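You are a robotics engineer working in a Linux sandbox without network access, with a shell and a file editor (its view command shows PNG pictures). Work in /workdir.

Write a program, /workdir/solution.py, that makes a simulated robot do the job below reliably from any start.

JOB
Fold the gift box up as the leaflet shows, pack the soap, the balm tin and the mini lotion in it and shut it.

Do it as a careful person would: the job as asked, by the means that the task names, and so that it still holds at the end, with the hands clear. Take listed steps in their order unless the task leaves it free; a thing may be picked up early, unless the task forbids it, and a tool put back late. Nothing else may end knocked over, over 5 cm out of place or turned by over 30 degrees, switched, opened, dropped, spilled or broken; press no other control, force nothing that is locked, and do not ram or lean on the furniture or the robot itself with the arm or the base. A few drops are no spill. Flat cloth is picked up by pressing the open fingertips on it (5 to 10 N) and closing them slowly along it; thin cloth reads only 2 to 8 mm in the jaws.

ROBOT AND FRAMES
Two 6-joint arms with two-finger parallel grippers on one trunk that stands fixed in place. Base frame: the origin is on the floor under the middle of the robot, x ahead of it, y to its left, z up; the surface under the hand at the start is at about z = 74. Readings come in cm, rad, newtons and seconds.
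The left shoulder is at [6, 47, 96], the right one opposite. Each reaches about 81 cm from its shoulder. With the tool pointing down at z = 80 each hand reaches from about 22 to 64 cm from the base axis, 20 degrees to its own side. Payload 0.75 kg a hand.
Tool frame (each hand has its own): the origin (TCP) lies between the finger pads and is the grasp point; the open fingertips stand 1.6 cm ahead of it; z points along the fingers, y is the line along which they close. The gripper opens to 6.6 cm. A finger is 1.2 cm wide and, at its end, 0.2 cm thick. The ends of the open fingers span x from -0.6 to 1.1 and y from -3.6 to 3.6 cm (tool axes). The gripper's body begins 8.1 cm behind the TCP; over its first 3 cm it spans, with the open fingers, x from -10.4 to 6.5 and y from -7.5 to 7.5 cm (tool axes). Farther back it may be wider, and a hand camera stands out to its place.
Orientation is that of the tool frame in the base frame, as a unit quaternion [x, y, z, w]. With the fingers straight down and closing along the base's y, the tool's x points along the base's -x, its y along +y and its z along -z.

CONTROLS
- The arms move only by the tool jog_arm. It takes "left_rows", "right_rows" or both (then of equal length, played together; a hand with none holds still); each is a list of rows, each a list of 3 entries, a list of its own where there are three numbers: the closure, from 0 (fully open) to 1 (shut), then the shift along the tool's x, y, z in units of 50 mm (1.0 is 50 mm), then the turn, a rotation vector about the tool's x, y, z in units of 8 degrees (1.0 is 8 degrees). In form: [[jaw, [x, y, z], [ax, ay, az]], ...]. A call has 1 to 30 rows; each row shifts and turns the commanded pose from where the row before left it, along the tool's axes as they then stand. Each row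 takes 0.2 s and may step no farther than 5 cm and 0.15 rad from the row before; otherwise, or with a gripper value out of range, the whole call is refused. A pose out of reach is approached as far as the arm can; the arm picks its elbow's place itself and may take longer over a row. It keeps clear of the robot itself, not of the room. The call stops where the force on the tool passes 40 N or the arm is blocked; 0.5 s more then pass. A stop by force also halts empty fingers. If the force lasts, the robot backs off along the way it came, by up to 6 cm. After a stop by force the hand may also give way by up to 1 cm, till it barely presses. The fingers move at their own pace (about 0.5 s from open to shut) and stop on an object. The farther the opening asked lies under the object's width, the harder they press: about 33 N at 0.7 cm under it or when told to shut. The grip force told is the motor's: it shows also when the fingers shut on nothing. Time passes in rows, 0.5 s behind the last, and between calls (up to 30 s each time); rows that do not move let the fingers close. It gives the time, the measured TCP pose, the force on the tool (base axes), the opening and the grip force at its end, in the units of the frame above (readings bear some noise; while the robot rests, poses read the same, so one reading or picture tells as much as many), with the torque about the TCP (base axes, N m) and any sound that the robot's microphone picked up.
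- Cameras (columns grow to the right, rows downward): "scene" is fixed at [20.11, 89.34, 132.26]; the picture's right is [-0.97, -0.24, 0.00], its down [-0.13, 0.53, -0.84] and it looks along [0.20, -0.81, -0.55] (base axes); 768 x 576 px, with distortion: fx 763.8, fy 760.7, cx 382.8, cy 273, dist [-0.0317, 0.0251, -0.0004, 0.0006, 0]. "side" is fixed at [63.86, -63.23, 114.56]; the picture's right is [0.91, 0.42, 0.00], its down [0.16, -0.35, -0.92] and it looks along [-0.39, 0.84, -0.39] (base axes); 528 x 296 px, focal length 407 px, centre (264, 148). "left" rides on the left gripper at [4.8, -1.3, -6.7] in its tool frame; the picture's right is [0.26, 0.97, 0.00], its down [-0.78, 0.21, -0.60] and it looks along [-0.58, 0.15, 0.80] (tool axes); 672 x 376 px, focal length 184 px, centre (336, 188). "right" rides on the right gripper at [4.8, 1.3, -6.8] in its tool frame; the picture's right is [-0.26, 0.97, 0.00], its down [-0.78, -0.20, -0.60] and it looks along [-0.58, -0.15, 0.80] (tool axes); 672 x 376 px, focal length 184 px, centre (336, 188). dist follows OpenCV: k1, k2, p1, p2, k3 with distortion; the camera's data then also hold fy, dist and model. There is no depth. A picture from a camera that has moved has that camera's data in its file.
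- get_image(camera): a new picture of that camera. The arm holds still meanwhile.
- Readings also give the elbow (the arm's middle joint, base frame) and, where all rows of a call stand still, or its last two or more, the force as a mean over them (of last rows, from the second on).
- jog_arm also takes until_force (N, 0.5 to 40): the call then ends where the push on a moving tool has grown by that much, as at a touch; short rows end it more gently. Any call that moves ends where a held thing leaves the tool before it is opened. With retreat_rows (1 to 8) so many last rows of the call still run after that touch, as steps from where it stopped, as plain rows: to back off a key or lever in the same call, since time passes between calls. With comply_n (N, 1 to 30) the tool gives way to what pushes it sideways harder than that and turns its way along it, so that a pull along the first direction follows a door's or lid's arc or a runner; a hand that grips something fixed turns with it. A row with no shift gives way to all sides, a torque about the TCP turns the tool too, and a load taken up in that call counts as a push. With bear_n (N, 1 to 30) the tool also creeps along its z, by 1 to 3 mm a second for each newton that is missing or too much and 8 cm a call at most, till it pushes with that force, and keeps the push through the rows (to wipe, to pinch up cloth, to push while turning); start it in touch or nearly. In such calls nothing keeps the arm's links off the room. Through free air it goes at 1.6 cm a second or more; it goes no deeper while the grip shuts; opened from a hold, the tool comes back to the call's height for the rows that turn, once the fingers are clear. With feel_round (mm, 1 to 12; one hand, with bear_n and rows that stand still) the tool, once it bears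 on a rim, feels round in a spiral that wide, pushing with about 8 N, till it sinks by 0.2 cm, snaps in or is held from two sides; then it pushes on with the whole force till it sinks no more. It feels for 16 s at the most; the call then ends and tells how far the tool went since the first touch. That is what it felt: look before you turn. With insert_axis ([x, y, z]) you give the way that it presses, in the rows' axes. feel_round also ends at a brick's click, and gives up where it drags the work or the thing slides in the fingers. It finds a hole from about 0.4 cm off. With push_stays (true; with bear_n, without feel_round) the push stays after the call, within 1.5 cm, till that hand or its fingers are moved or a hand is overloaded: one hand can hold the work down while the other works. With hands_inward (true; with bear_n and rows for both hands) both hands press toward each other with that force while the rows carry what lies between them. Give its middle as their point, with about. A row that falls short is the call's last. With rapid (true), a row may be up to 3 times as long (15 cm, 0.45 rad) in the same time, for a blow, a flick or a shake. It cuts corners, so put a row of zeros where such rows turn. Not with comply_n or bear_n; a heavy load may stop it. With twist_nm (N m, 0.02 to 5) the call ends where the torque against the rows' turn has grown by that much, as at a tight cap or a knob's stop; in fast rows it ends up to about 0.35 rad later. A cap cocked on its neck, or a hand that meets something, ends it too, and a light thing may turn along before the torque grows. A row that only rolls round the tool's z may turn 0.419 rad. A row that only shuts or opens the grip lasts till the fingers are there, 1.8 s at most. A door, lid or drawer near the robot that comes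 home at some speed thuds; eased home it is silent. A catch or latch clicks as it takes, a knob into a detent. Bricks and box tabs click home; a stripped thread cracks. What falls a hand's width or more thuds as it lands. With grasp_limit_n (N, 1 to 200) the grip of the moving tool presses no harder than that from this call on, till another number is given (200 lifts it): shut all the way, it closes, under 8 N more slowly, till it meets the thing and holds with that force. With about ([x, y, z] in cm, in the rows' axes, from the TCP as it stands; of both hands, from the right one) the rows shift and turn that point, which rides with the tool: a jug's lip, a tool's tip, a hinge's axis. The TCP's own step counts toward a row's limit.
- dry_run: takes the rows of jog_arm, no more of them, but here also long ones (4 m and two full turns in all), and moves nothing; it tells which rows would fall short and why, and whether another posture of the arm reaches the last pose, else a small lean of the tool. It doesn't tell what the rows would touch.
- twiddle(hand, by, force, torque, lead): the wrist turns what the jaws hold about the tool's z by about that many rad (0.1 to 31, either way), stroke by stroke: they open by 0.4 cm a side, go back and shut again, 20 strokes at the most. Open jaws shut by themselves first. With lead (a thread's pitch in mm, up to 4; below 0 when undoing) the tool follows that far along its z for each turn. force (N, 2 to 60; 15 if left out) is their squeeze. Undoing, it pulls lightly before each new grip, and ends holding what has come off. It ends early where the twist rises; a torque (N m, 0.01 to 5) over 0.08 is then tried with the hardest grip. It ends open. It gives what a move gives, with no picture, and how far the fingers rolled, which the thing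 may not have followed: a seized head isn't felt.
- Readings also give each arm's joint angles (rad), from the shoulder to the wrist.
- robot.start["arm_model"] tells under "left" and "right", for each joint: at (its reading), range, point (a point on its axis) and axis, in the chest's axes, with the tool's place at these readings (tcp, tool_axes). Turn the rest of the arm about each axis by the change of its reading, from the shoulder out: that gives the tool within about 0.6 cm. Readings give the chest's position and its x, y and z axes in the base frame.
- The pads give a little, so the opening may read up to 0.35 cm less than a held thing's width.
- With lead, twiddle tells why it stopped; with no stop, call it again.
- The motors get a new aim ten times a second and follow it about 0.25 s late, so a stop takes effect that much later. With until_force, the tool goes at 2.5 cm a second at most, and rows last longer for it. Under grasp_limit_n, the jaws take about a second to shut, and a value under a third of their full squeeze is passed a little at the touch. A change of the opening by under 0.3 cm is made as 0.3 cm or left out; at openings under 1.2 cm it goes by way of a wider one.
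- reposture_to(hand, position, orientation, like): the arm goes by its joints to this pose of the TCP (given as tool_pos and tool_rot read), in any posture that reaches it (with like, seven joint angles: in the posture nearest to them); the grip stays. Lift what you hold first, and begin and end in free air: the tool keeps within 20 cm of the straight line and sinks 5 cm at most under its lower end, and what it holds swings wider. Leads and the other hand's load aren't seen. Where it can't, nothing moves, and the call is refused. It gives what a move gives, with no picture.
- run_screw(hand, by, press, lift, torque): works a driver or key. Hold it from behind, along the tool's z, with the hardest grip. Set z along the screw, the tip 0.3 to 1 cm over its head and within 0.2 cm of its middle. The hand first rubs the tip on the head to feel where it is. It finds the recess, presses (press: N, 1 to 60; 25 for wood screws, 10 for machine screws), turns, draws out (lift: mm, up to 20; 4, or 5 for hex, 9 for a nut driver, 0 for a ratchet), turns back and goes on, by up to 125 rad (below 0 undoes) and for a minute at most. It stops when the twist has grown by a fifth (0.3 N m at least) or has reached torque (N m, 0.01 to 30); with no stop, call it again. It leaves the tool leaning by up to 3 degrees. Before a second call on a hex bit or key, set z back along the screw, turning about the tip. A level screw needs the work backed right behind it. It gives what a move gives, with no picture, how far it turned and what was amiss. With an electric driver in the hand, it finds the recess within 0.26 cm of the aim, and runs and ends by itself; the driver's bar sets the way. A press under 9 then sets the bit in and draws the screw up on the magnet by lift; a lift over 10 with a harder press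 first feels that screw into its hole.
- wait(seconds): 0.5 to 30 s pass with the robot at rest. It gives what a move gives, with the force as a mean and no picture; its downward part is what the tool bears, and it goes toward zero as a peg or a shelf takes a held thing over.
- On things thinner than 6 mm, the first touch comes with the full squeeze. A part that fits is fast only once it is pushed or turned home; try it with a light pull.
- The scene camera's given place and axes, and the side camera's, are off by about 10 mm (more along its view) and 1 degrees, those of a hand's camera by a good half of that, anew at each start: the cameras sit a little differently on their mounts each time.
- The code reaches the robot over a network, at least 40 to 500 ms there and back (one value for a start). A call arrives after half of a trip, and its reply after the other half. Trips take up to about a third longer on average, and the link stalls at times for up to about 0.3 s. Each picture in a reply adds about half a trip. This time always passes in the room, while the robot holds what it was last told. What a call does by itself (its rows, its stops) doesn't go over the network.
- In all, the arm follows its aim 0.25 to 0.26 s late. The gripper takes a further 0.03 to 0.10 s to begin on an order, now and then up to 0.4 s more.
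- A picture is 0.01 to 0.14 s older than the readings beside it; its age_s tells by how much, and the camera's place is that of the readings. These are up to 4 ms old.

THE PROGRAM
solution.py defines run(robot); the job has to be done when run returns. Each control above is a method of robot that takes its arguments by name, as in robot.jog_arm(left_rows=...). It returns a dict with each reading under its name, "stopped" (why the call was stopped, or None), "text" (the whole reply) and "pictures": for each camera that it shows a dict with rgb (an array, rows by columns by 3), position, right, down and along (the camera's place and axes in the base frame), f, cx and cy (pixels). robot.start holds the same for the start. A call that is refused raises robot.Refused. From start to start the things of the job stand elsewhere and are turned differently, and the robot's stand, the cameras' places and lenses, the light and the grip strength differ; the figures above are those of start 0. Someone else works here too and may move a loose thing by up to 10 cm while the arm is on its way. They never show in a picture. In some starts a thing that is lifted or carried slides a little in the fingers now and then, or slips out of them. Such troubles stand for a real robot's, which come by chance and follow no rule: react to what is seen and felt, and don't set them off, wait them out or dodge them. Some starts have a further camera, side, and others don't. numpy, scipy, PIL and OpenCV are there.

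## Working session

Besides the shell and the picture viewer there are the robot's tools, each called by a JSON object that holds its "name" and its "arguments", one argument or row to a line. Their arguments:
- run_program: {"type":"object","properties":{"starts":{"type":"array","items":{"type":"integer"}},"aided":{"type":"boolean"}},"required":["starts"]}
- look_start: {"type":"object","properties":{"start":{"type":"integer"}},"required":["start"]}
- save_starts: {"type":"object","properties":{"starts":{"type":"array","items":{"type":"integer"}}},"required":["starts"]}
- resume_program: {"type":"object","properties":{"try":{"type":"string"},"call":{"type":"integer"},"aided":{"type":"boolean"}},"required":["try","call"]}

Start 0 reads:
t: 0.0
left_tool_pos: [37.62, 24.77, 99.91]
left_tool_rot: [0.001, 1.0, 0.006, -0.009]
left_contact_force: [0.1, -0.7, 0.1]
left_wrist_torque: [-0.03, -0.01, 0.01]
left_gripper_width: 6.59
left_grip_force: 0.0
left_joint angles: [0.613, 0.12, 0.0, 1.625, 0.0, 1.417, 0.609]
left_elbow: [13.8, 41.49, 125.1]
right_tool_pos: [33.37, -11.26, 98.02]
right_tool_rot: [-0.003, 1.0, -0.008, -0.007]
right_contact_force: [-1.1, -1.0, -0.4]
right_wrist_torque: [-0.01, 0.01, -0.01]
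right_gripper_width: 6.59
right_grip_force: 0.1
right_joint angles: [0.916, 0.346, 0.0, 1.367, 0.002, 1.452, 0.909]
right_elbow: [15.6, -34.5, 122.2]
chest position: [-0.02, -0.0, 96.01]
chest axes: [[1.0, 0.0, 0.0], [0.0, 1.0, 0.0], [0.0, 0.0, 1.0]]
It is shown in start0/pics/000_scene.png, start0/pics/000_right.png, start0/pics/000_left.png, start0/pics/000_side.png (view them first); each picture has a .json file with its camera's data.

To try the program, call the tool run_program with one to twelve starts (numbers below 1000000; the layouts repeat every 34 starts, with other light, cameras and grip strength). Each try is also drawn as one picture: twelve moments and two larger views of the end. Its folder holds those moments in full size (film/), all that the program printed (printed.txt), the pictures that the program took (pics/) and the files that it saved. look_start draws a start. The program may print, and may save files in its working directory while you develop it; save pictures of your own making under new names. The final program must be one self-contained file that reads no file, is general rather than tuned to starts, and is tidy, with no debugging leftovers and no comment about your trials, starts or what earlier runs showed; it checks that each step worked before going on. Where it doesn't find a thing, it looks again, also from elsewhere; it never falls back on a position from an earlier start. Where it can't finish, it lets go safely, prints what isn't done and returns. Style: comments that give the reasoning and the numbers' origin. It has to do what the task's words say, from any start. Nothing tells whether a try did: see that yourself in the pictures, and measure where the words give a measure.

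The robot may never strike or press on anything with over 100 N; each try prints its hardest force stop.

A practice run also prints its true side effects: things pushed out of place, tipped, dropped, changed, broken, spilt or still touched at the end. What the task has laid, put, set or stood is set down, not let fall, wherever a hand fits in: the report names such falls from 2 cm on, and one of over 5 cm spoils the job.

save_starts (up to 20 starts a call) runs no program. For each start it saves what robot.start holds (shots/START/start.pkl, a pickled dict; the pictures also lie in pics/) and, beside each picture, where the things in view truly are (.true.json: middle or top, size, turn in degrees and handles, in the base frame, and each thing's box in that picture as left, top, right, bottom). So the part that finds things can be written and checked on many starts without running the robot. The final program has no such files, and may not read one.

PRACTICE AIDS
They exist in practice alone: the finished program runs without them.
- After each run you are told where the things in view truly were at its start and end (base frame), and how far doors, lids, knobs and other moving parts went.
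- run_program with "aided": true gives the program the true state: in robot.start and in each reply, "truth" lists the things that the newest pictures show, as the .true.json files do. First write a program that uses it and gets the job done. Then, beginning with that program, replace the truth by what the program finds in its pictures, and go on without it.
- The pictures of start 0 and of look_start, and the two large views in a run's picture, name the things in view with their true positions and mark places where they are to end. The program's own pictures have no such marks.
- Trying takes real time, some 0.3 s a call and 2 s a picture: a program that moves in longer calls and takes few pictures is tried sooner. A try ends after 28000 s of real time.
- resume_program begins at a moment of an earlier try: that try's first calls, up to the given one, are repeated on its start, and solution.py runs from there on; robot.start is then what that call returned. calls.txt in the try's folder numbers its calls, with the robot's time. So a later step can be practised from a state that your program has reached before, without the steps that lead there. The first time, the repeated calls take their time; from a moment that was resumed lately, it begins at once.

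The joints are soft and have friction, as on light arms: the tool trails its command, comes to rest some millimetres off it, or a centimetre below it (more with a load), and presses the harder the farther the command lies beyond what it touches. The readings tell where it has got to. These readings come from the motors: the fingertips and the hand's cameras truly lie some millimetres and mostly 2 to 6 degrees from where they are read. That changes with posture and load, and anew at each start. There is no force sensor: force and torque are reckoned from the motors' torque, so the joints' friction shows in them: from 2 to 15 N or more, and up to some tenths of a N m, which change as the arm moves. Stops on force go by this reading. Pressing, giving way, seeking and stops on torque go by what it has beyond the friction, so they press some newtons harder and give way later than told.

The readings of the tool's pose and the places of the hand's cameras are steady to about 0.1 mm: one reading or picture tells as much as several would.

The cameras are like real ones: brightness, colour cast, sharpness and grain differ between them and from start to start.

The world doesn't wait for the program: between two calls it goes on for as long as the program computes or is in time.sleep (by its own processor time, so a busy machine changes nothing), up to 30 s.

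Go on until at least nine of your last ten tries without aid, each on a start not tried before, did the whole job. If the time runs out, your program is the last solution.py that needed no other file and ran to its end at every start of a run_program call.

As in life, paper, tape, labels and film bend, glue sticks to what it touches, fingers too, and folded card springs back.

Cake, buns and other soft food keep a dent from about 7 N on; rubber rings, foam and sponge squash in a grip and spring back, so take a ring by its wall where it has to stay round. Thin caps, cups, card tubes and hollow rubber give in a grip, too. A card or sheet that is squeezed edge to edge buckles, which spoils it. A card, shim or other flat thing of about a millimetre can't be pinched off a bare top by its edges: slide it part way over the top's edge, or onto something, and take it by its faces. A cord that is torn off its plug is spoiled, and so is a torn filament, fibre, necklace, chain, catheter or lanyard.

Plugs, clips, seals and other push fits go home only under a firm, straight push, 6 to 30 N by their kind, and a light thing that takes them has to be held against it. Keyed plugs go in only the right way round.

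```bash
cd /workdir; ls -laR . | head -60; cat start0/pics/*.json; nproc; free -g; python3 -V
```

```text
.:
total 16
drwxr-xr-x  4 agent agent 4096 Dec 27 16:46 .
drwxr-xr-x 22 root  root  4096 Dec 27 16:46 ..
drwxr-xr-x  2 agent agent 4096 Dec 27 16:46 pics
drwxr-xr-x  3 agent agent 4096 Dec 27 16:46 start0

./pics:
total 8
drwxr-xr-x 2 agent agent 4096 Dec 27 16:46 .
drwxr-xr-x 4 agent agent 4096 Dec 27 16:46 ..

./start0:
total 12
drwxr-xr-x 3 agent agent 4096 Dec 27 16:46 .
drwxr-xr-x 4 agent agent 4096 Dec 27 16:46 ..
drwxr-xr-x 2 agent agent 4096 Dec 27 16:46 pics

./start0/pics:
total 1500
drwxr-xr-x 2 agent agent   4096 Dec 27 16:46 .
drwxr-xr-x 3 agent agent   4096 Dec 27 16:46 ..
-rw-r--r-- 1 agent agent    195 Jan  1  1970 000_left.json
-rw-r--r-- 1 agent agent 322583 Jan  1  1970 000_left.png
-rw-r--r-- 1 agent agent    196 Jan  1  1970 000_right.json
-rw-r--r-- 1 agent agent 400345 Jan  1  1970 000_right.png
-rw-r--r-- 1 agent agent    275 Jan  1  1970 000_scene.json
-rw-r--r-- 1 agent agent 545366 Jan  1  1970 000_scene.png
-rw-r--r-- 1 agent agent    194 Jan  1  1970 000_side.json
-rw-r--r-- 1 agent agent 233547 Jan  1  1970 000_side.png
{"position": [32.86, 23.47, 106.73], "right": [-0.2537, 0.9671, 0.015], "down": [0.7863, 0.1972, 0.5856], "along": [0.5634, 0.1604, -0.8105], "f": 183.5, "cx": 336.0, "cy": 188.0, "age_s": 0.036}{"position": [28.76, -9.93, 104.85], "right": [0.2497, 0.9681, -0.02], "down": [0.7853, -0.1904, 0.5891], "along": [0.5665, -0.1627, -0.8078], "f": 183.5, "cx": 336.0, "cy": 188.0, "age_s": 0.026}{"position": [20.11, 89.34, 132.26], "right": [-0.9698, -0.2439, 0.0], "down": [-0.134, 0.5327, -0.8356], "along": [0.2038, -0.8104, -0.5493], "f": 763.8, "cx": 382.8, "cy": 273.0, "fy": 760.7, "dist": [-0.0317, 0.0251, -0.0004, 0.0006,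 0], "model": "radial", "age_s": 0.023}{"position": [63.86, -63.23, 114.56], "right": [0.9075, 0.42, 0.0], "down": [0.1639, -0.3541, -0.9207], "along": [-0.3867, 0.8356, -0.3902], "f": 406.6, "cx": 264.0, "cy": 148.0, "age_s": 0.031}2
               total        used        free      shared  buff/cache   available
Mem:               3           0           3           0           0           3
Swap:              0           0           0
Python 3.13.15
```

View /workdir/start0/pics/000_scene.png

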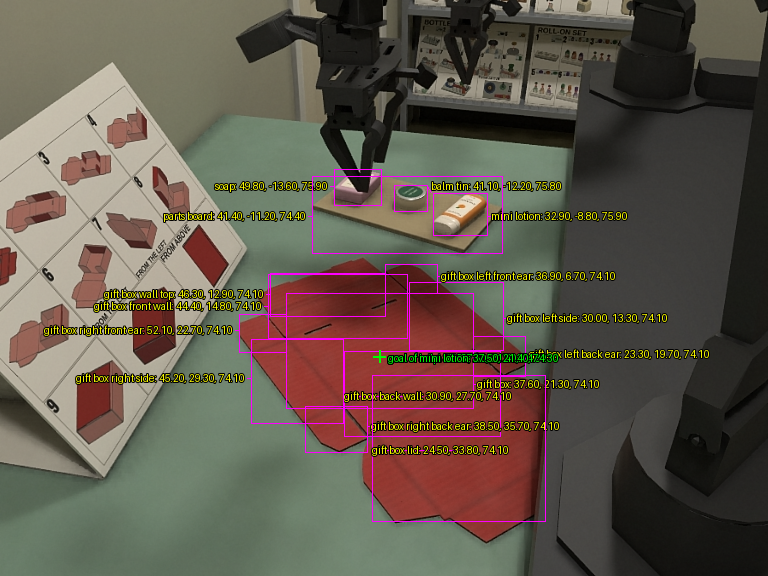

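View /workdir/start0/pics/000_right.png

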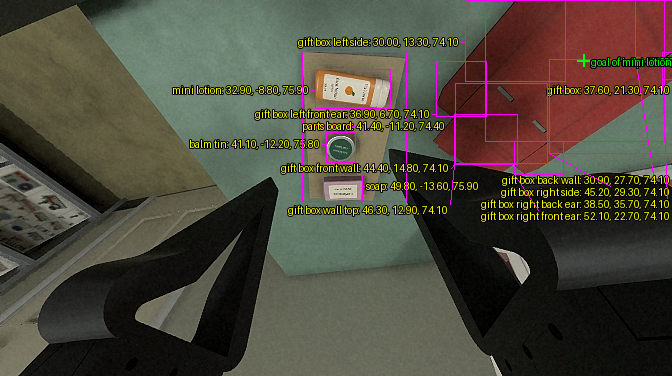

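View /workdir/start0/pics/000_left.png

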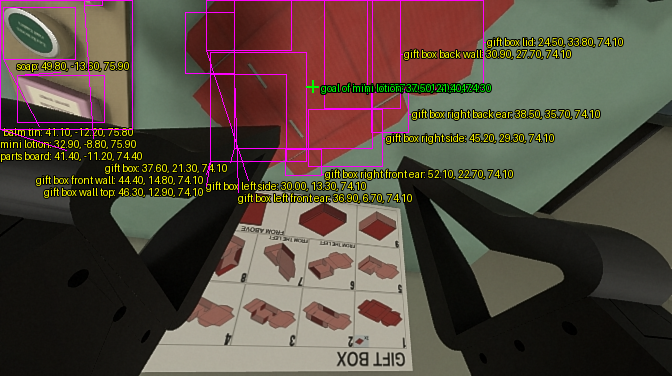

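View /workdir/start0/pics/000_side.png

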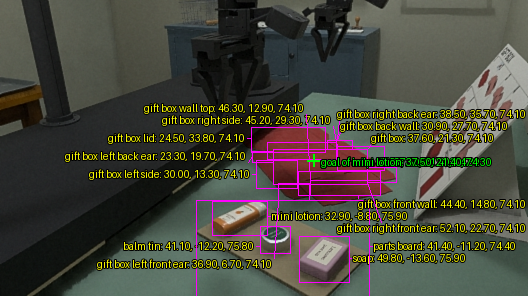

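{"name": "save_starts", "arguments": {
  "starts": [0,1,2,3,4,5,6,7,8,9,10,11,12,13,14,15,16,17,18,19]
}}

```text
shots/0: start.pkl, pics/000_scene.true.json, pics/000_right.true.json, pics/000_left.true.json, pics/000_side.true.json
shots/1: start.pkl, pics/000_scene.true.json, pics/000_right.true.json, pics/000_left.true.json, pics/000_side.true.json
shots/2: start.pkl, pics/000_scene.true.json, pics/000_right.true.json, pics/000_left.true.json, pics/000_side.true.json
shots/3: start.pkl, pics/000_scene.true.json, pics/000_right.true.json, pics/000_left.true.json, pics/000_side.true.json
shots/4: start.pkl, pics/000_scene.true.json, pics/000_right.true.json, pics/000_left.true.json, pics/000_side.true.json
shots/5: start.pkl, pics/000_scene.true.json, pics/000_right.true.json, pics/000_left.true.json, pics/000_side.true.json
shots/6: start.pkl, pics/000_scene.true.json, pics/000_right.true.json, pics/000_left.true.json, pics/000_side.true.json
shots/7: start.pkl, pics/000_scene.true.json, pics/000_right.true.json, pics/000_left.true.json, pics/000_side.true.json
shots/8: start.pkl, pics/000_scene.true.json, pics/000_right.true.json, pics/000_left.true.json, pics/000_side.true.json
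shots/9: start.pkl, pics/000_scene.true.json, pics/000_right.true.json, pics/000_left.true.json, pics/000_side.true.json
shots/10: start.pkl, pics/000_scene.true.json, pics/000_right.true.json, pics/000_left.true.json, pics/000_side.true.json
shots/11: start.pkl, pics/000_scene.true.json, pics/000_right.true.json, pics/000_left.true.json, pics/000_side.true.json
shots/12: start.pkl, pics/000_scene.true.json, pics/000_right.true.json, pics/000_left.true.json, pics/000_side.true.json
shots/13: start.pkl, pics/000_scene.true.json, pics/000_right.true.json, pics/000_left.true.json, pics/000_side.true.json
shots/14: start.pkl, pics/000_scene.true.json, pics/000_right.true.json, pics/000_left.true.json, pics/000_side.true.json
shots/15: start.pkl, pics/000_scene.true.json, pics/000_right.true.json, pics/000_left.true.json, pics/000_side.true.json
shots/16: start.pkl, pics/000_scene.true.json, pics/000_right.true.json, pics/000_left.true.json, pics/000_side.true.json
shots/17: start.pkl, pics/000_scene.true.json, pics/000_right.true.json, pics/000_left.true.json, pics/000_side.true.json
shots/18: start.pkl, pics/000_scene.true.json, pics/000_right.true.json, pics/000_left.true.json, pics/000_side.true.json
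shots/19: start.pkl, pics/000_scene.true.json, pics/000_right.true.json, pics/000_left.true.json, pics/000_side.true.json
```

{"name": "save_starts", "arguments": {
  "starts": [20,21,22,23,24,25,26,27,28,29,30,31,32,33]
}}

```text
shots/20: start.pkl, pics/000_scene.true.json, pics/000_right.true.json, pics/000_left.true.json, pics/000_side.true.json
shots/21: start.pkl, pics/000_scene.true.json, pics/000_right.true.json, pics/000_left.true.json, pics/000_side.true.json
shots/22: start.pkl, pics/000_scene.true.json, pics/000_right.true.json, pics/000_left.true.json, pics/000_side.true.json
shots/23: start.pkl, pics/000_scene.true.json, pics/000_right.true.json, pics/000_left.true.json, pics/000_side.true.json
shots/24: start.pkl, pics/000_scene.true.json, pics/000_right.true.json, pics/000_left.true.json, pics/000_side.true.json
shots/25: start.pkl, pics/000_scene.true.json, pics/000_right.true.json, pics/000_left.true.json, pics/000_side.true.json
shots/26: start.pkl, pics/000_scene.true.json, pics/000_right.true.json, pics/000_left.true.json, pics/000_side.true.json
shots/27: start.pkl, pics/000_scene.true.json, pics/000_right.true.json, pics/000_left.true.json, pics/000_side.true.json
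shots/28: start.pkl, pics/000_scene.true.json, pics/000_right.true.json, pics/000_left.true.json, pics/000_side.true.json
shots/29: start.pkl, pics/000_scene.true.json, pics/000_right.true.json, pics/000_left.true.json, pics/000_side.true.json
shots/30: start.pkl, pics/000_scene.true.json, pics/000_right.true.json, pics/000_left.true.json, pics/000_side.true.json
shots/31: start.pkl, pics/000_scene.true.json, pics/000_right.true.json, pics/000_left.true.json, pics/000_side.true.json
shots/32: start.pkl, pics/000_scene.true.json, pics/000_right.true.json, pics/000_left.true.json, pics/000_side.true.json
shots/33: start.pkl, pics/000_scene.true.json, pics/000_right.true.json, pics/000_left.true.json, pics/000_side.true.json
```

```bash
cd /workdir; ls shots/0 shots/0/pics; cat shots/0/pics/000_scene.true.json; python3 -c "
import pickle
d=pickle.load(open('shots/0/start.pkl','rb'))
for k,v in d.items():
    if k=='pictures':
        for c,p in v.items(): print(c,{a:(b if a!='rgb' else b.shape) for a,b in p.items()})
    else: print(k,repr(v))
"; pip list 2>/dev/null
```

```text
shots/0:
pics
start.pkl

shots/0/pics:
000_left.json
000_left.png
000_left.true.json
000_right.json
000_right.png
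000_right.true.json
000_scene.json
000_scene.png
000_scene.true.json
000_side.json
000_side.png
000_side.true.json
{"time_s": 0.0, "things": [{"name": "gift box", "centre": [37.6, 21.3, 74.1], "size": [17.3, 13.8, 0.3], "yaw": 46.0, "tilt": 0, "foot_top_z": [74.0, 74.3], "box": [286, 293, 473, 408]}, {"name": "soap", "centre": [49.8, -13.6, 75.9], "size": [7.5, 4.8, 2.2], "yaw": -100.0, "tilt": 0, "foot_top_z": [74.8, 77.0], "box": [334, 169, 381, 205]}, {"name": "gift box inside", "top": [37.5, 21.4, 74.3], "size": [14.6, 10.1], "yaw": 46.0}, {"name": "balm tin", "centre": [41.1, -12.2, 75.8], "size": [4.9, 4.9, 2.0], "yaw": -116.0, "tilt": 0, "foot_top_z": [74.8, 76.8], "box": [394, 185, 427, 211]}, {"name": "mini lotion", "centre": [32.9, -8.8, 75.9], "size": [3.8, 10.1, 2.2], "yaw": -21.0, "tilt": 0, "foot_top_z": [74.7, 77.0], "box": [433, 193, 487, 235]}, {"name": "parts board", "centre": [41.4, -11.2, 74.4], "size": [14.0, 25.6, 0.8], "yaw": -106.0, "tilt": 0, "foot_top_z": [74.0, 74.8], "box": [312, 176, 502, 253]}, {"name": "gift box back wall", "centre": [30.9, 27.7, 74.1], "moves": "turns", "axis": [0.69, 0.72, 0.0], "pivot": [32.6, 26.0, 74.1], "now": -0.0, "shut_open": [90.0, 0.0], "box": [344, 351, 500, 436]}, {"name": "gift box right side", "centre": [45.2, 29.3, 74.1], "moves": "turns", "axis": [0.72, -0.69, 0.0], "pivot": [43.6, 27.5, 74.1], "now": 0.0, "shut_open": [90.0, 0.0], "box": [251, 339, 343, 423]}, {"name": "gift box right back ear", "centre": [38.5, 35.7, 74.1], "handles": [[36.8, 36.8, 74.1]], "moves": "turns", "axis": [0.69, 0.72, 0.0], "pivot": [40.5, 33.8, 74.1], "now": 0.0, "shut_open": [90.0, 0.0], "box": [305, 406, 367, 452]}, {"name": "gift box front wall", "centre": [44.4, 14.8, 74.1], "moves": "turns", "axis": [-0.69, -0.72, 0.0], "pivot":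 [42.6, 16.5, 74.1], "now": -0.0, "shut_open": [90.0, 0.0], "box": [268, 274, 407, 338]}, {"name": "gift box left side", "centre": [30.0, 13.3, 74.1], "moves": "turns", "axis": [-0.72, 0.69, 0.0], "pivot": [31.6, 15.0, 74.1], "now": 0.0, "shut_open": [90.0, 0.0], "box": [409, 282, 503, 350]}, {"name": "gift box right front ear", "centre": [52.1, 22.7, 74.1], "handles": [[53.5, 20.8, 74.1]], "moves": "turns", "axis": [-0.69, -0.72, 0.0], "pivot": [50.0, 24.8, 74.1], "now": -0.0, "shut_open": [90.0, 0.0], "box": [239, 314, 286, 352]}, {"name": "gift box wall top", "centre": [46.3, 12.9, 74.1], "moves": "turns", "axis": [-0.69, -0.72, 0.0], "pivot": [46.1, 13.2, 74.1], "now": -0.0, "shut_open": [90.0, 0.0], "box": [270, 273, 385, 316]}, {"name": "gift box left front ear", "centre": [36.9, 6.7, 74.1], "handles": [[39.2, 5.8, 74.1]], "moves": "turns", "axis": [-0.69, -0.72, 0.0], "pivot": [34.7, 8.7, 74.1], "now": -0.0, "shut_open": [90.0, 0.0], "box": [385, 264, 437, 293]}, {"name": "gift box left back ear", "centre": [23.3, 19.7, 74.1], "handles": [[22.5, 21.8, 74.1]], "moves": "turns", "axis": [0.69, 0.72, 0.0], "pivot": [25.2, 17.7, 74.1], "now": 0.0, "shut_open": [90.0, 0.0], "box": [473, 336, 525, 376]}, {"name": "gift box lid", "centre": [24.5, 33.8, 74.1], "moves": "turns", "axis": [0.69, 0.72, 0.0], "pivot": [29.1, 29.3, 74.1], "now": -0.0, "shut_open": [90.0, 0.0], "box": [372, 375, 545, 521]}]}stopped None
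text 't: 0.0\nleft_tool_pos: [37.62, 24.77, 99.91]\nleft_tool_rot: [0.001, 1.0, 0.006, -0.009]\nleft_contact_force: [0.1, -0.7, 0.1]\nleft_wrist_torque: [-0.03, -0.01, 0.01]\nleft_gripper_width: 6.59\nleft_grip_force: 0.0\nleft_joint angles: [0.613, 0.12, 0.0, 1.625, 0.0, 1.417, 0.609]\nleft_elbow: [13.8, 41.49, 125.1]\nright_tool_pos: [33.37, -11.26, 98.02]\nright_tool_rot: [-0.003, 1.0, -0.008, -0.007]\nright_contact_force: [-1.1, -1.0, -0.4]\nright_wrist_torque: [-0.01, 0.01, -0.01]\nright_gripper_width: 6.59\nright_grip_force: 0.1\nright_joint angles: [0.916, 0.346, 0.0, 1.367, 0.002, 1.452, 0.909]\nright_elbow: [15.6, -34.5, 122.2]\nchest position: [-0.02, -0.0, 96.01]\nchest axes: [[1.0, 0.0, 0.0], [0.0, 1.0, 0.0], [0.0, 0.0, 1.0]]'
t 0.0
left_tool_pos [37.62, 24.77, 99.91]
left_tool_rot [0.001, 1.0, 0.006, -0.009]
left_contact_force [0.1, -0.7, 0.1]
left_wrist_torque [-0.03, -0.01, 0.01]
left_gripper_width 6.59
left_grip_force 0.0
left_joint angles [0.613, 0.12, 0.0, 1.625, 0.0, 1.417, 0.609]
left_elbow [13.8, 41.49, 125.1]
right_tool_pos [33.37, -11.26, 98.02]
right_tool_rot [-0.003, 1.0, -0.008, -0.007]
right_contact_force [-1.1, -1.0, -0.4]
right_wrist_torque [-0.01, 0.01, -0.01]
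right_gripper_width 6.59
right_grip_force 0.1
right_joint angles [0.916, 0.346, 0.0, 1.367, 0.002, 1.452, 0.909]
right_elbow [15.6, -34.5, 122.2]
chest position [-0.02, -0.0, 96.01]
chest axes [[1.0, 0.0, 0.0], [0.0, 1.0, 0.0], [0.0, 0.0, 1.0]]
scene {'position': array([ 20.11,  89.34, 132.26]), 'right': array([-0.9698, -0.2439,  0.    ]), 'down': array([-0.134 ,  0.5327, -0.8356]), 'along': array([ 0.2038, -0.8104, -0.5493]), 'f': 763.8, 'cx': 382.8, 'cy': 273.0, 'fy': 760.7, 'dist': array([-0.0317,  0.0251, -0.0004,  0.0006,  0.    ]), 'model': 'radial', 'age_s': 0.023, 'rgb': (576, 768, 3)}
right {'position': array([ 28.76,  -9.93, 104.85]), 'right': array([ 0.2497,  0.9681, -0.02  ]), 'down': array([ 0.7853, -0.1904,  0.5891]), 'along': array([ 0.5665, -0.1627, -0.8078]), 'f': 183.5, 'cx': 336.0, 'cy': 188.0, 'age_s': 0.026, 'rgb': (376, 672, 3)}
left {'position': array([ 32.86,  23.47, 106.73]), 'right': array([-0.2537,  0.9671,  0.015 ]), 'down': array([0.7863, 0.1972, 0.5856]), 'along': array([ 0.5634,  0.1604, -0.8105]), 'f': 183.5, 'cx': 336.0, 'cy': 188.0, 'age_s': 0.036, 'rgb': (376, 672, 3)}
side {'position': array([ 63.86, -63.23, 114.56]), 'right': array([0.9075, 0.42  , 0.    ]), 'down': array([ 0.1639, -0.3541, -0.9207]), 'along': array([-0.3867,  0.8356, -0.3902]), 'f': 406.6, 'cx': 264.0, 'cy': 148.0, 'age_s': 0.031, 'rgb': (296, 528, 3)}
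arm_model {'left': {'at': [0.61279, 0.12025, 0.0, 1.62438, 0.00035, 1.41808, 0.60929], 'range': [[-3.05433, 3.05433], [-1.81514, 1.22173], [0.0, 0.0], [0.03491, 3.10669], [-3.05433, 3.05433], [-1.8326, 2.19911], [-3.05433, 3.05433]], 'point': [[6.0, 47.0, -4.8], [6.0, 47.0, 0.0], [6.0, 47.0, 0.0], [13.78, 41.53, 29.07], [29.9, 30.2, 25.61], [37.95, 24.54, 23.88], [37.77, 24.66, 13.4]], 'axis': [[0.0, 0.0, -1.0], [0.5751, 0.8181, 0.0], [0.0, 0.0, 0.0], [0.5751, 0.8181, 0.0], [-0.8057, 0.5664, 0.1731], [0.5751, 0.8181, -0.0004], [0.0176, -0.0119, 0.9998]], 'slides': [False, False, False, False, False, False, False], 'tcp': [37.61, 24.77, 3.91], 'tool_axes': [[-0.9999, 0.0025, 0.0168], [0.0027, 0.9999, 0.0118], [-0.0168, 0.0119, -0.9998]]}, 'right': {'at': [0.91665, 0.34488, 0.0, 1.36712, 0.00175, 1.45159, 0.90984], 'range': [[-3.05433, 3.05433], [-1.81514, 1.22173], [0.0, 0.0], [0.03491, 3.10669], [-3.05433, 3.05433], [-1.8326, 2.19911], [-3.05433, 3.05433]], 'point': [[6.0, -47.0, -4.81], [6.0, -47.0, 0.0], [6.0, -47.0, 0.0], [15.58, -34.51, 26.22], [27.63, -18.79, 23.41], [33.65, -10.93, 22.0], [33.5, -11.11, 11.53]], 'axis': [[0.0, 0.0, 1.0], [-0.7936, 0.6085, 0.0], [0.0, 0.0, 0.0], [-0.7936, 0.6085, 0.0], [0.6024, 0.7857, -0.1406], [-0.7934, 0.6087, 0.0017], [-0.0147, -0.0163, -0.9998]], 'slides': [False, False, False, False, False, False, False], 'tcp': [33.37, -11.26, 2.03], 'tool_axes': [[-0.9999, -0.0057, 0.014], [-0.0059, 0.9999, -0.0162], [-0.0139, -0.0163, -0.9998]]}}
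```

```bash
cd /workdir; python3 -c "
import json,glob,pickle
for s in range(34):
    T={}
    for f in glob.glob(f'shots/{s}/pics/*.true.json'):
        for t in json.load(open(f))['things']: T[t['name']]=t
    d=pickle.load(open(f'shots/{s}/start.pkl','rb'))
    print(s,[ (n[:6],T[n].get('centre',T[n].get('top')),T[n]['size'],T[n]['yaw']) for n in ['gift box','gift box inside']], 'lid',T['gift box lid']['centre'], d['chest position'],list(d['pictures']))
    print('      ',[ (n[:6],T[n].get('centre',T[n].get('top')),T[n]['size'],T[n]['yaw']) for n in T if not n.startswith('gift')])
"; python3 -c "import numpy,scipy,cv2,PIL;print(numpy.__version__,scipy.__version__,cv2.__version__)"; python3 -c "import mujoco"; python3 -c "import matplotlib"
```

```text
0 [('gift b', [37.6, 21.3, 74.1], [17.3, 13.8, 0.3], 46.0), ('gift b', [37.5, 21.4, 74.3], [14.6, 10.1], 46.0)] lid [24.5, 33.8, 74.1] [-0.02, -0.0, 96.01] ['scene', 'right', 'left', 'side']
       [('soap', [49.8, -13.6, 75.9], [7.5, 4.8, 2.2], -100.0), ('balm t', [41.1, -12.2, 75.8], [4.9, 4.9, 2.0], -116.0), ('mini l', [32.9, -8.8, 75.9], [3.8, 10.1, 2.2], -21.0), ('parts ', [41.4, -11.2, 74.4], [14.0, 25.6, 0.8], -106.0)]
2.3.5 1.16.1 4.12.0Traceback (most recent call last):
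  File "<string>", line 8, in <module>
    print(s,[ (n[:6],T[n].get('centre',T[n].get('top')),T[n]['size'],T[n]['yaw']) for n in ['gift box','gift box inside']], 'lid',T['gift box lid']['centre'], d['chest position'],list(d['pictures']))
                                                                                                                                  ~^^^^^^^^^^^^^^^^
KeyError: 'gift box lid'
Traceback (most recent call last):
  File "<string>", line 1, in <module>
    import matplotlib
ModuleNotFoundError: No module named 'matplotlib'
```

View /workdir/shots/0/pics/000_scene.png

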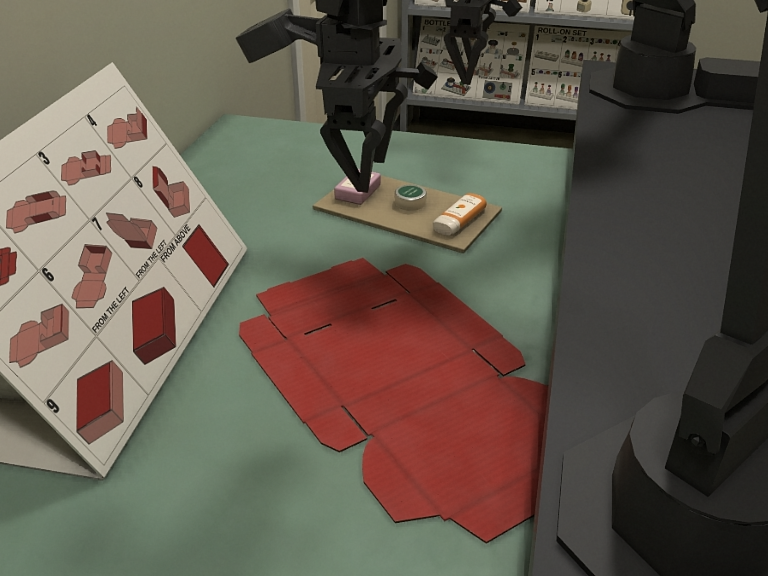

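```bash
cd /workdir; python3 -c "
import json,glob,pickle
for s in range(34):
    T={}
    for f in glob.glob(f'shots/{s}/pics/*.true.json'):
        for t in json.load(open(f))['things']: T[t['name']]=t
    d=pickle.load(open(f'shots/{s}/start.pkl','rb'))
    print(s,[ (n[:6],T[n].get('centre',T[n].get('top')),T[n]['size'],T[n]['yaw']) for n in ['gift box','gift box inside'] if n in T], 'lid',T.get('gift box lid',{}).get('centre'), d['chest position'],len(d['pictures']))
    print('      ',[ (n[:6],T[n].get('centre',T[n].get('top')),T[n]['size'],T[n]['yaw']) for n in T if not n.startswith('gift')])
"; python3 -c "
import cv2,numpy as np
for k in range(3):
    ims=[cv2.resize(cv2.imread(f'shots/{s}/pics/000_scene.png'),(512,384),interpolation=cv2.INTER_AREA) if s<34 else np.zeros((384,512,3),np.uint8) for s in range(k*12,k*12+12)]
    for i,im in enumerate(ims): cv2.putText(im,str(k*12+i),(5,25),0,0.9,(0,255,255),2)
    cv2.imwrite(f'pics/m{k}.png',np.vstack([np.hstack(ims[r*4:r*4+4]) for r in range(3)]))
"
```

```text
0 [('gift b', [37.6, 21.3, 74.1], [17.3, 13.8, 0.3], 46.0), ('gift b', [37.5, 21.4, 74.3], [14.6, 10.1], 46.0)] lid [24.5, 33.8, 74.1] [-0.02, -0.0, 96.01] 4
       [('soap', [49.8, -13.6, 75.9], [7.5, 4.8, 2.2], -100.0), ('balm t', [41.1, -12.2, 75.8], [4.9, 4.9, 2.0], -116.0), ('mini l', [32.9, -8.8, 75.9], [3.8, 10.1, 2.2], -21.0), ('parts ', [41.4, -11.2, 74.4], [14.0, 25.6, 0.8], -106.0)]
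1 [('gift b', [33.5, 15.8, 74.1], [17.3, 13.8, 0.3], -25.0), ('gift b', [33.6, 15.9, 74.3], [14.6, 10.1], -25.0)] lid None [0.01, -0.01, 96.01] 4
       [('soap', [50.9, -18.3, 75.9], [7.5, 4.8, 2.2], -102.0), ('balm t', [42.2, -16.5, 75.8], [4.9, 4.9, 2.0], -118.0), ('mini l', [34.2, -12.8, 75.9], [3.8, 10.1, 2.2], -23.0), ('parts ', [42.6, -15.6, 74.4], [14.0, 25.6, 0.8], -108.0)]
2 [('gift b', [41.6, 24.6, 74.1], [17.3, 13.8, 0.3], -5.0), ('gift b', [41.6, 24.8, 74.3], [14.6, 10.1], -5.0)] lid None [0.0, -0.01, 96.0] 4
       [('soap', [49.9, -2.8, 75.9], [7.5, 4.8, 2.2], -28.0), ('balm t', [45.8, -10.7, 75.8], [4.9, 4.9, 2.0], -44.0), ('mini l', [40.0, -17.4, 75.9], [3.8, 10.1, 2.2], 51.0), ('parts ', [45.0, -10.1, 74.4], [14.0, 25.6, 0.8], -34.0)]
3 [('gift b', [48.3, 24.7, 74.1], [17.3, 13.8, 0.3], -3.0), ('gift b', [48.3, 24.9, 74.3], [14.6, 10.1], -3.0)] lid [49.1, 42.8, 74.1] [0.01, -0.01, 95.99] 4
       [('soap', [43.9, -4.1, 75.9], [7.5, 4.8, 2.2], 8.0), ('balm t', [45.3, -12.8, 75.8], [4.9, 4.9, 2.0], -8.0), ('mini l', [44.6, -21.7, 75.9], [3.8, 10.1, 2.2], 87.0), ('parts ', [44.3, -12.9, 74.4], [14.0, 25.6, 0.8], 2.0)]
4 [('gift b', [37.9, 12.8, 74.1], [17.3, 13.8, 0.3], 10.0), ('gift b', [37.8, 12.9, 74.3], [14.6, 10.1], 10.0)] lid [34.9, 30.6, 74.1] [0.01, 0.0, 95.99] 4
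       [('soap', [30.2, -21.0, 75.9], [7.5, 4.8, 2.2], 123.0), ('balm t', [37.6, -16.1, 75.8], [4.9, 4.9, 2.0], 107.0), ('mini l', [45.9, -13.0, 75.9], [3.8, 10.1, 2.2], -158.0), ('parts ', [38.0, -17.0, 74.4], [14.0, 25.6, 0.8], 117.0)]
5 [('gift b', [42.9, 4.1, 74.1], [17.3, 13.8, 0.3], 6.0), ('gift b', [42.8, 4.3, 74.3], [14.6, 10.1], 6.0)] lid [40.8, 22.2, 74.1] [0.0, -0.01, 96.01] 4
       [('soap', [50.8, -34.2, 75.9], [7.5, 4.8, 2.2], -166.0), ('balm t', [48.5, -25.6, 75.8], [4.9, 4.9, 2.0], 178.0), ('mini l', [48.3, -16.8, 75.9], [3.8, 10.1, 2.2], -87.0), ('parts ', [49.5, -25.5, 74.4], [14.0, 25.6, 0.8], -172.0)]
6 [('gift b', [43.8, 16.8, 74.1], [17.3, 13.8, 0.3], -14.0), ('gift b', [43.9, 17.0, 74.3], [14.6, 10.1], -14.0)] lid [48.3, 34.4, 74.1] [-0.0, 0.0, 96.01] 4
       [('soap', [40.5, -23.5, 75.9], [7.5, 4.8, 2.2], 122.0), ('balm t', [48.0, -18.8, 75.8], [4.9, 4.9, 2.0], 106.0), ('mini l', [56.4, -16.0, 75.9], [3.8, 10.1, 2.2], -159.0)]
7 [('gift b', [40.9, 7.1, 74.1], [17.3, 13.8, 0.3], 19.0), ('gift b', [40.9, 7.3, 74.3], [14.6, 10.1], 19.0)] lid [35.0, 24.3, 74.1] [0.01, 0.0, 95.98] 4
       [('soap', [41.8, -29.4, 75.9], [7.5, 4.8, 2.2], 149.0), ('balm t', [46.3, -21.8, 75.8], [4.9, 4.9, 2.0], 133.0), ('mini l', [52.5, -15.4, 75.9], [3.8, 10.1, 2.2], -132.0), ('parts ', [47.1, -22.4, 74.4], [14.0, 25.6, 0.8], 143.0)]
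8 [('gift b', [49.1, 22.2, 74.1], [17.3, 13.8, 0.3], 26.0), ('gift b', [49.0, 22.4, 74.3], [14.6, 10.1], 26.0)] lid [41.3, 38.6, 74.1] [-0.02, 0.02, 95.98] 4
       [('soap', [41.8, -11.8, 75.9], [7.5, 4.8, 2.2], 90.0), ('balm t', [50.6, -11.8, 75.8], [4.9, 4.9, 2.0], 74.0), ('mini l', [59.2, -13.8, 75.9], [3.8, 10.1, 2.2], 169.0), ('parts ', [50.5, -12.8, 74.4], [14.0, 25.6, 0.8], 84.0)]
9 [('gift b', [44.8, 22.3, 74.1], [17.3, 13.8, 0.3], 23.0), ('gift b', [44.7, 22.5, 74.3], [14.6, 10.1], 23.0)] lid [37.8, 39.0, 74.1] [0.01, -0.01, 96.0] 4
       [('soap', [56.6, -17.8, 75.9], [7.5, 4.8, 2.2], -138.0), ('balm t', [50.6, -11.3, 75.8], [4.9, 4.9, 2.0], -154.0), ('mini l', [46.3, -3.5, 75.9], [3.8, 10.1, 2.2], -59.0)]
10 [('gift b', [36.1, 21.7, 74.1], [17.3, 13.8, 0.3], -6.0), ('gift b', [36.1, 21.8, 74.3], [14.6, 10.1], -6.0)] lid [37.8, 39.7, 74.1] [0.02, 0.0, 96.0] 4
       [('soap', [36.7, -15.7, 75.9], [7.5, 4.8, 2.2], 135.0), ('balm t', [43.0, -9.5, 75.8], [4.9, 4.9, 2.0], 119.0), ('mini l', [50.5, -4.8, 75.9], [3.8, 10.1, 2.2], -146.0), ('parts ', [43.6, -10.2, 74.4], [14.0, 25.6, 0.8], 129.0), ('leafle', [68.0, 34.0, 87.3], [42.0, 19.3, 26.5], -79.0)]
11 [('gift b', [38.3, 6.4, 74.1], [17.3, 13.8, 0.3], -17.0), ('gift b', [38.4, 6.5, 74.3], [14.6, 10.1], -17.0)] lid [43.6, 23.7, 74.1] [-0.01, -0.0, 96.01] 4
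       [('soap', [53.2, -14.2, 75.9], [7.5, 4.8, 2.2], -57.0), ('balm t', [45.8, -19.1, 75.8], [4.9, 4.9, 2.0], -73.0), ('mini l', [37.5, -22.1, 75.9], [3.8, 10.1, 2.2], 22.0), ('parts ', [45.3, -18.2, 74.4], [14.0, 25.6, 0.8], -63.0)]
12 [('gift b', [33.9, 14.7, 74.1], [17.3, 13.8, 0.3], -8.0), ('gift b', [33.9, 14.9, 74.3], [14.6, 10.1], -8.0)] lid None [0.01, 0.0, 95.99] 4
       [('soap', [51.9, -15.5, 75.9], [7.5, 4.8, 2.2], -61.0), ('balm t', [44.2, -19.8, 75.8], [4.9, 4.9, 2.0], -77.0), ('mini l', [35.7, -22.3, 75.9], [3.8, 10.1, 2.2], 18.0), ('parts ', [43.8, -18.9, 74.4], [14.0, 25.6, 0.8], -67.0)]
13 [('gift b', [36.6, 3.8, 74.1], [17.3, 13.8, 0.3], 28.0), ('gift b', [36.5, 3.9, 74.3], [14.6, 10.1], 28.0)] lid [28.0, 19.7, 74.1] [0.02, -0.01, 95.97] 4
       [('soap', [35.6, -29.6, 75.9], [7.5, 4.8, 2.2], 105.0), ('balm t', [44.1, -27.2, 75.8], [4.9, 4.9, 2.0], 89.0), ('mini l', [52.9, -26.8, 75.9], [3.8, 10.1, 2.2], -176.0)]
14 [('gift b', [34.3, 4.9, 74.1], [17.3, 13.8, 0.3], -6.0), ('gift b', [34.3, 5.0, 74.3], [14.6, 10.1], -6.0)] lid None [-0.01, -0.0, 96.0] 4
       [('soap', [46.5, -30.7, 75.9], [7.5, 4.8, 2.2], -118.0), ('balm t', [38.7, -26.5, 75.8], [4.9, 4.9, 2.0], -134.0), ('mini l', [32.0, -20.7, 75.9], [3.8, 10.1, 2.2], -39.0), ('parts ', [39.3, -25.7, 74.4], [14.0, 25.6, 0.8], -124.0)]
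15 [('gift b', [36.4, 10.1, 74.1], [17.3, 13.8, 0.3], -20.0), ('gift b', [36.5, 10.3, 74.3], [14.6, 10.1], -20.0)] lid None [0.02, -0.0, 96.0] 4
       [('soap', [33.8, -16.1, 75.9], [7.5, 4.8, 2.2], 14.0), ('balm t', [35.9, -24.7, 75.8], [4.9, 4.9, 2.0], -2.0), ('mini l', [36.1, -33.5, 75.9], [3.8, 10.1, 2.2], 93.0), ('parts ', [34.9, -24.8, 74.4], [14.0, 25.6, 0.8], 8.0)]
16 [('gift b', [46.4, 6.4, 74.1], [17.3, 13.8, 0.3], 0.0), ('gift b', [46.4, 6.6, 74.3], [14.6, 10.1], 0.0)] lid [46.3, 24.5, 74.1] [-0.01, 0.0, 96.02] 4
       [('soap', [46.7, -19.5, 75.9], [7.5, 4.8, 2.2], -89.0), ('balm t', [37.8, -19.7, 75.8], [4.9, 4.9, 2.0], -105.0), ('mini l', [29.2, -17.9, 75.9], [3.8, 10.1, 2.2], -10.0), ('parts ', [37.9, -18.7, 74.4], [14.0, 25.6, 0.8], -95.0)]
17 [('gift b', [50.4, 20.1, 74.1], [17.3, 13.8, 0.3], -1.0), ('gift b', [50.4, 20.3, 74.3], [14.6, 10.1], -1.0)] lid [50.8, 38.2, 74.1] [0.0, -0.01, 96.0] 4
       [('soap', [41.8, -24.6, 75.9], [7.5, 4.8, 2.2], 165.0), ('balm t', [44.1, -16.0, 75.8], [4.9, 4.9, 2.0], 149.0), ('mini l', [48.2, -8.2, 75.9], [3.8, 10.1, 2.2], -116.0), ('parts ', [45.0, -16.4, 74.4], [14.0, 25.6, 0.8], 159.0)]
18 [('gift b', [42.4, 12.0, 74.1], [17.3, 13.8, 0.3], -19.0), ('gift b', [42.4, 12.1, 74.3], [14.6, 10.1], -19.0)] lid None [-0.01, -0.01, 96.0] 4
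       [('soap', [46.7, -13.9, 75.9], [7.5, 4.8, 2.2], -5.0), ('balm t', [46.0, -22.8, 75.8], [4.9, 4.9, 2.0], -21.0), ('mini l', [43.3, -31.2, 75.9], [3.8, 10.1, 2.2], 74.0), ('parts ', [45.0, -22.6, 74.4], [14.0, 25.6, 0.8], -11.0)]
19 [('gift b', [42.4, 11.1, 74.1], [17.3, 13.8, 0.3], 23.0), ('gift b', [42.3, 11.2, 74.3], [14.6, 10.1], 23.0)] lid [35.4, 27.8, 74.1] [0.02, -0.01, 96.02] 4
       [('soap', [63.6, -17.7, 75.9], [7.5, 4.8, 2.2], -59.0), ('balm t', [56.1, -22.4, 75.8], [4.9, 4.9, 2.0], -75.0), ('mini l', [47.7, -25.2, 75.9], [3.8, 10.1, 2.2], 20.0)]
20 [('gift b', [32.6, 5.7, 74.1], [17.3, 13.8, 0.3], -36.0), ('gift b', [32.7, 5.8, 74.3], [14.6, 10.1], -36.0)] lid [43.3, 20.3, 74.1] [-0.01, -0.01, 96.01] 4
       [('soap', [32.6, -22.8, 75.9], [7.5, 4.8, 2.2], 123.0), ('balm t', [40.0, -18.0, 75.8], [4.9, 4.9, 2.0], 107.0), ('mini l', [48.3, -14.9, 75.9], [3.8, 10.1, 2.2], -158.0), ('parts ', [40.5, -18.8, 74.4], [14.0, 25.6, 0.8], 117.0)]
21 [('gift b', [43.9, 22.5, 74.1], [17.3, 13.8, 0.3], 27.0), ('gift b', [43.9, 22.6, 74.3], [14.6, 10.1], 27.0)] lid [35.6, 38.6, 74.1] [-0.02, 0.01, 96.01] 4
       [('soap', [33.0, -17.7, 75.9], [7.5, 4.8, 2.2], 137.0), ('balm t', [39.0, -11.1, 75.8], [4.9, 4.9, 2.0], 121.0), ('mini l', [46.3, -6.1, 75.9], [3.8, 10.1, 2.2], -144.0), ('parts ', [39.6, -11.9, 74.4], [14.0, 25.6, 0.8], 131.0)]
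22 [('gift b', [33.9, 11.4, 74.1], [17.3, 13.8, 0.3], 14.0), ('gift b', [33.8, 11.6, 74.3], [14.6, 10.1], 14.0)] lid [29.6, 29.0, 74.1] [-0.0, 0.0, 95.98] 4
       [('soap', [42.7, -24.2, 75.9], [7.5, 4.8, 2.2], 116.0), ('balm t', [50.7, -20.2, 75.8], [4.9, 4.9, 2.0], 100.0), ('mini l', [59.3, -18.2, 75.9], [3.8, 10.1, 2.2], -165.0)]
23 [('gift b', [33.5, 26.5, 74.1], [17.3, 13.8, 0.3], 2.0), ('gift b', [33.5, 26.7, 74.3], [14.6, 10.1], 2.0)] lid [32.8, 44.6, 74.1] [-0.01, -0.01, 96.01] 4
       [('soap', [44.6, -3.6, 75.9], [7.5, 4.8, 2.2], -41.0), ('balm t', [38.8, -10.3, 75.8], [4.9, 4.9, 2.0], -57.0), ('mini l', [31.6, -15.5, 75.9], [3.8, 10.1, 2.2], 38.0), ('parts ', [38.2, -9.6, 74.4], [14.0, 25.6, 0.8], -47.0)]
24 [('gift b', [40.3, 19.8, 74.1], [17.3, 13.8, 0.3], 27.0), ('gift b', [40.2, 20.0, 74.3], [14.6, 10.1], 27.0)] lid [32.1, 36.0, 74.1] [-0.01, 0.0, 96.0] 4
       [('soap', [53.6, -19.0, 75.9], [7.5, 4.8, 2.2], -112.0), ('balm t', [45.3, -15.7, 75.8], [4.9, 4.9, 2.0], -128.0), ('mini l', [38.0, -10.7, 75.9], [3.8, 10.1, 2.2], -33.0), ('parts ', [45.8, -14.9, 74.4], [14.0, 25.6, 0.8], -118.0)]
25 [('gift b', [48.7, 18.5, 74.1], [17.3, 13.8, 0.3], -21.0), ('gift b', [48.7, 18.7, 74.3], [14.6, 10.1], -21.0)] lid [55.2, 35.4, 74.1] [0.01, -0.01, 96.01] 4
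       [('soap', [63.5, -19.7, 75.9], [7.5, 4.8, 2.2], -121.0), ('balm t', [55.8, -15.2, 75.8], [4.9, 4.9, 2.0], -137.0), ('mini l', [49.4, -9.1, 75.9], [3.8, 10.1, 2.2], -42.0)]
26 [('gift b', [43.5, 12.9, 74.1], [17.3, 13.8, 0.3], -2.0), ('gift b', [43.5, 13.0, 74.3], [14.6, 10.1], -2.0)] lid [44.2, 31.0, 74.1] [-0.0, 0.01, 96.02] 4
       [('soap', [33.2, -16.7, 75.9], [7.5, 4.8, 2.2], 102.0), ('balm t', [41.9, -14.7, 75.8], [4.9, 4.9, 2.0], 86.0), ('mini l', [50.7, -14.8, 75.9], [3.8, 10.1, 2.2], -179.0), ('parts ', [42.0, -15.7, 74.4], [14.0, 25.6, 0.8], 96.0)]
27 [('gift b', [34.6, 11.3, 74.1], [17.3, 13.8, 0.3], -19.0), ('gift b', [34.7, 11.5, 74.3], [14.6, 10.1], -19.0)] lid [40.6, 28.4, 74.1] [-0.0, -0.0, 96.0] 4
       [('soap', [44.9, -34.1, 75.9], [7.5, 4.8, 2.2], -177.0), ('balm t', [44.3, -25.3, 75.8], [4.9, 4.9, 2.0], 167.0), ('mini l', [45.8, -16.5, 75.9], [3.8, 10.1, 2.2], -98.0)]
28 [('gift b', [44.5, 18.3, 74.1], [17.3, 13.8, 0.3], -31.0), ('gift b', [44.6, 18.5, 74.3], [14.6, 10.1], -31.0)] lid None [-0.0, 0.0, 96.0] 4
       [('soap', [46.9, -16.2, 75.9], [7.5, 4.8, 2.2], 75.0), ('balm t', [55.5, -18.5, 75.8], [4.9, 4.9, 2.0], 59.0), ('mini l', [63.3, -22.6, 75.9], [3.8, 10.1, 2.2], 154.0), ('parts ', [55.1, -19.4, 74.4], [14.0, 25.6, 0.8], 69.0)]
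29 [('gift b', [42.0, 16.3, 74.1], [17.3, 13.8, 0.3], -28.0), ('gift b', [42.1, 16.4, 74.3], [14.6, 10.1], -28.0)] lid [50.6, 32.2, 74.1] [-0.01, 0.01, 96.01] 4
       [('soap', [45.0, -11.5, 75.9], [7.5, 4.8, 2.2], 117.0), ('balm t', [52.8, -7.4, 75.8], [4.9, 4.9, 2.0], 101.0), ('mini l', [61.4, -5.3, 75.9], [3.8, 10.1, 2.2], -164.0)]
30 [('gift b', [44.5, 9.9, 74.1], [17.3, 13.8, 0.3], 2.0), ('gift b', [44.5, 10.1, 74.3], [14.6, 10.1], 2.0)] lid [44.0, 28.0, 74.1] [-0.0, 0.01, 95.99] 4
       [('soap', [50.3, -11.7, 75.9], [7.5, 4.8, 2.2], 10.0), ('balm t', [51.9, -20.5, 75.8], [4.9, 4.9, 2.0], -6.0), ('mini l', [51.4, -29.3, 75.9], [3.8, 10.1, 2.2], 89.0), ('parts ', [50.9, -20.5, 74.4], [14.0, 25.6, 0.8], 4.0)]
31 [('gift b', [48.2, 11.1, 74.1], [17.3, 13.8, 0.3], -11.0), ('gift b', [48.2, 11.3, 74.3], [14.6, 10.1], -11.0)] lid [51.8, 28.9, 74.1] [0.02, -0.0, 95.98] 4
       [('soap', [41.0, -24.5, 75.9], [7.5, 4.8, 2.2], 111.0), ('balm t', [49.2, -21.2, 75.8], [4.9, 4.9, 2.0], 95.0), ('mini l', [58.0, -19.9, 75.9], [3.8, 10.1, 2.2], -170.0)]
32 [('gift b', [34.1, 15.5, 74.1], [17.3, 13.8, 0.3], -11.0), ('gift b', [34.1, 15.7, 74.3], [14.6, 10.1], -11.0)] lid [37.6, 33.3, 74.1] [0.01, -0.01, 96.0] 4
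       [('soap', [33.5, -14.5, 75.9], [7.5, 4.8, 2.2], 97.0), ('balm t', [42.3, -13.3, 75.8], [4.9, 4.9, 2.0], 81.0), ('mini l', [51.1, -14.1, 75.9], [3.8, 10.1, 2.2], 176.0)]
33 [('gift b', [36.6, 10.9, 74.1], [17.3, 13.8, 0.3], -13.0), ('gift b', [36.7, 11.1, 74.3], [14.6, 10.1], -13.0)] lid [40.8, 28.5, 74.1] [-0.01, -0.01, 96.0] 4
       [('soap', [41.5, -20.7, 75.9], [7.5, 4.8, 2.2], 107.0), ('balm t', [50.0, -18.1, 75.8], [4.9, 4.9, 2.0], 91.0), ('mini l', [58.8, -17.5, 75.9], [3.8, 10.1, 2.2], -174.0)]
```

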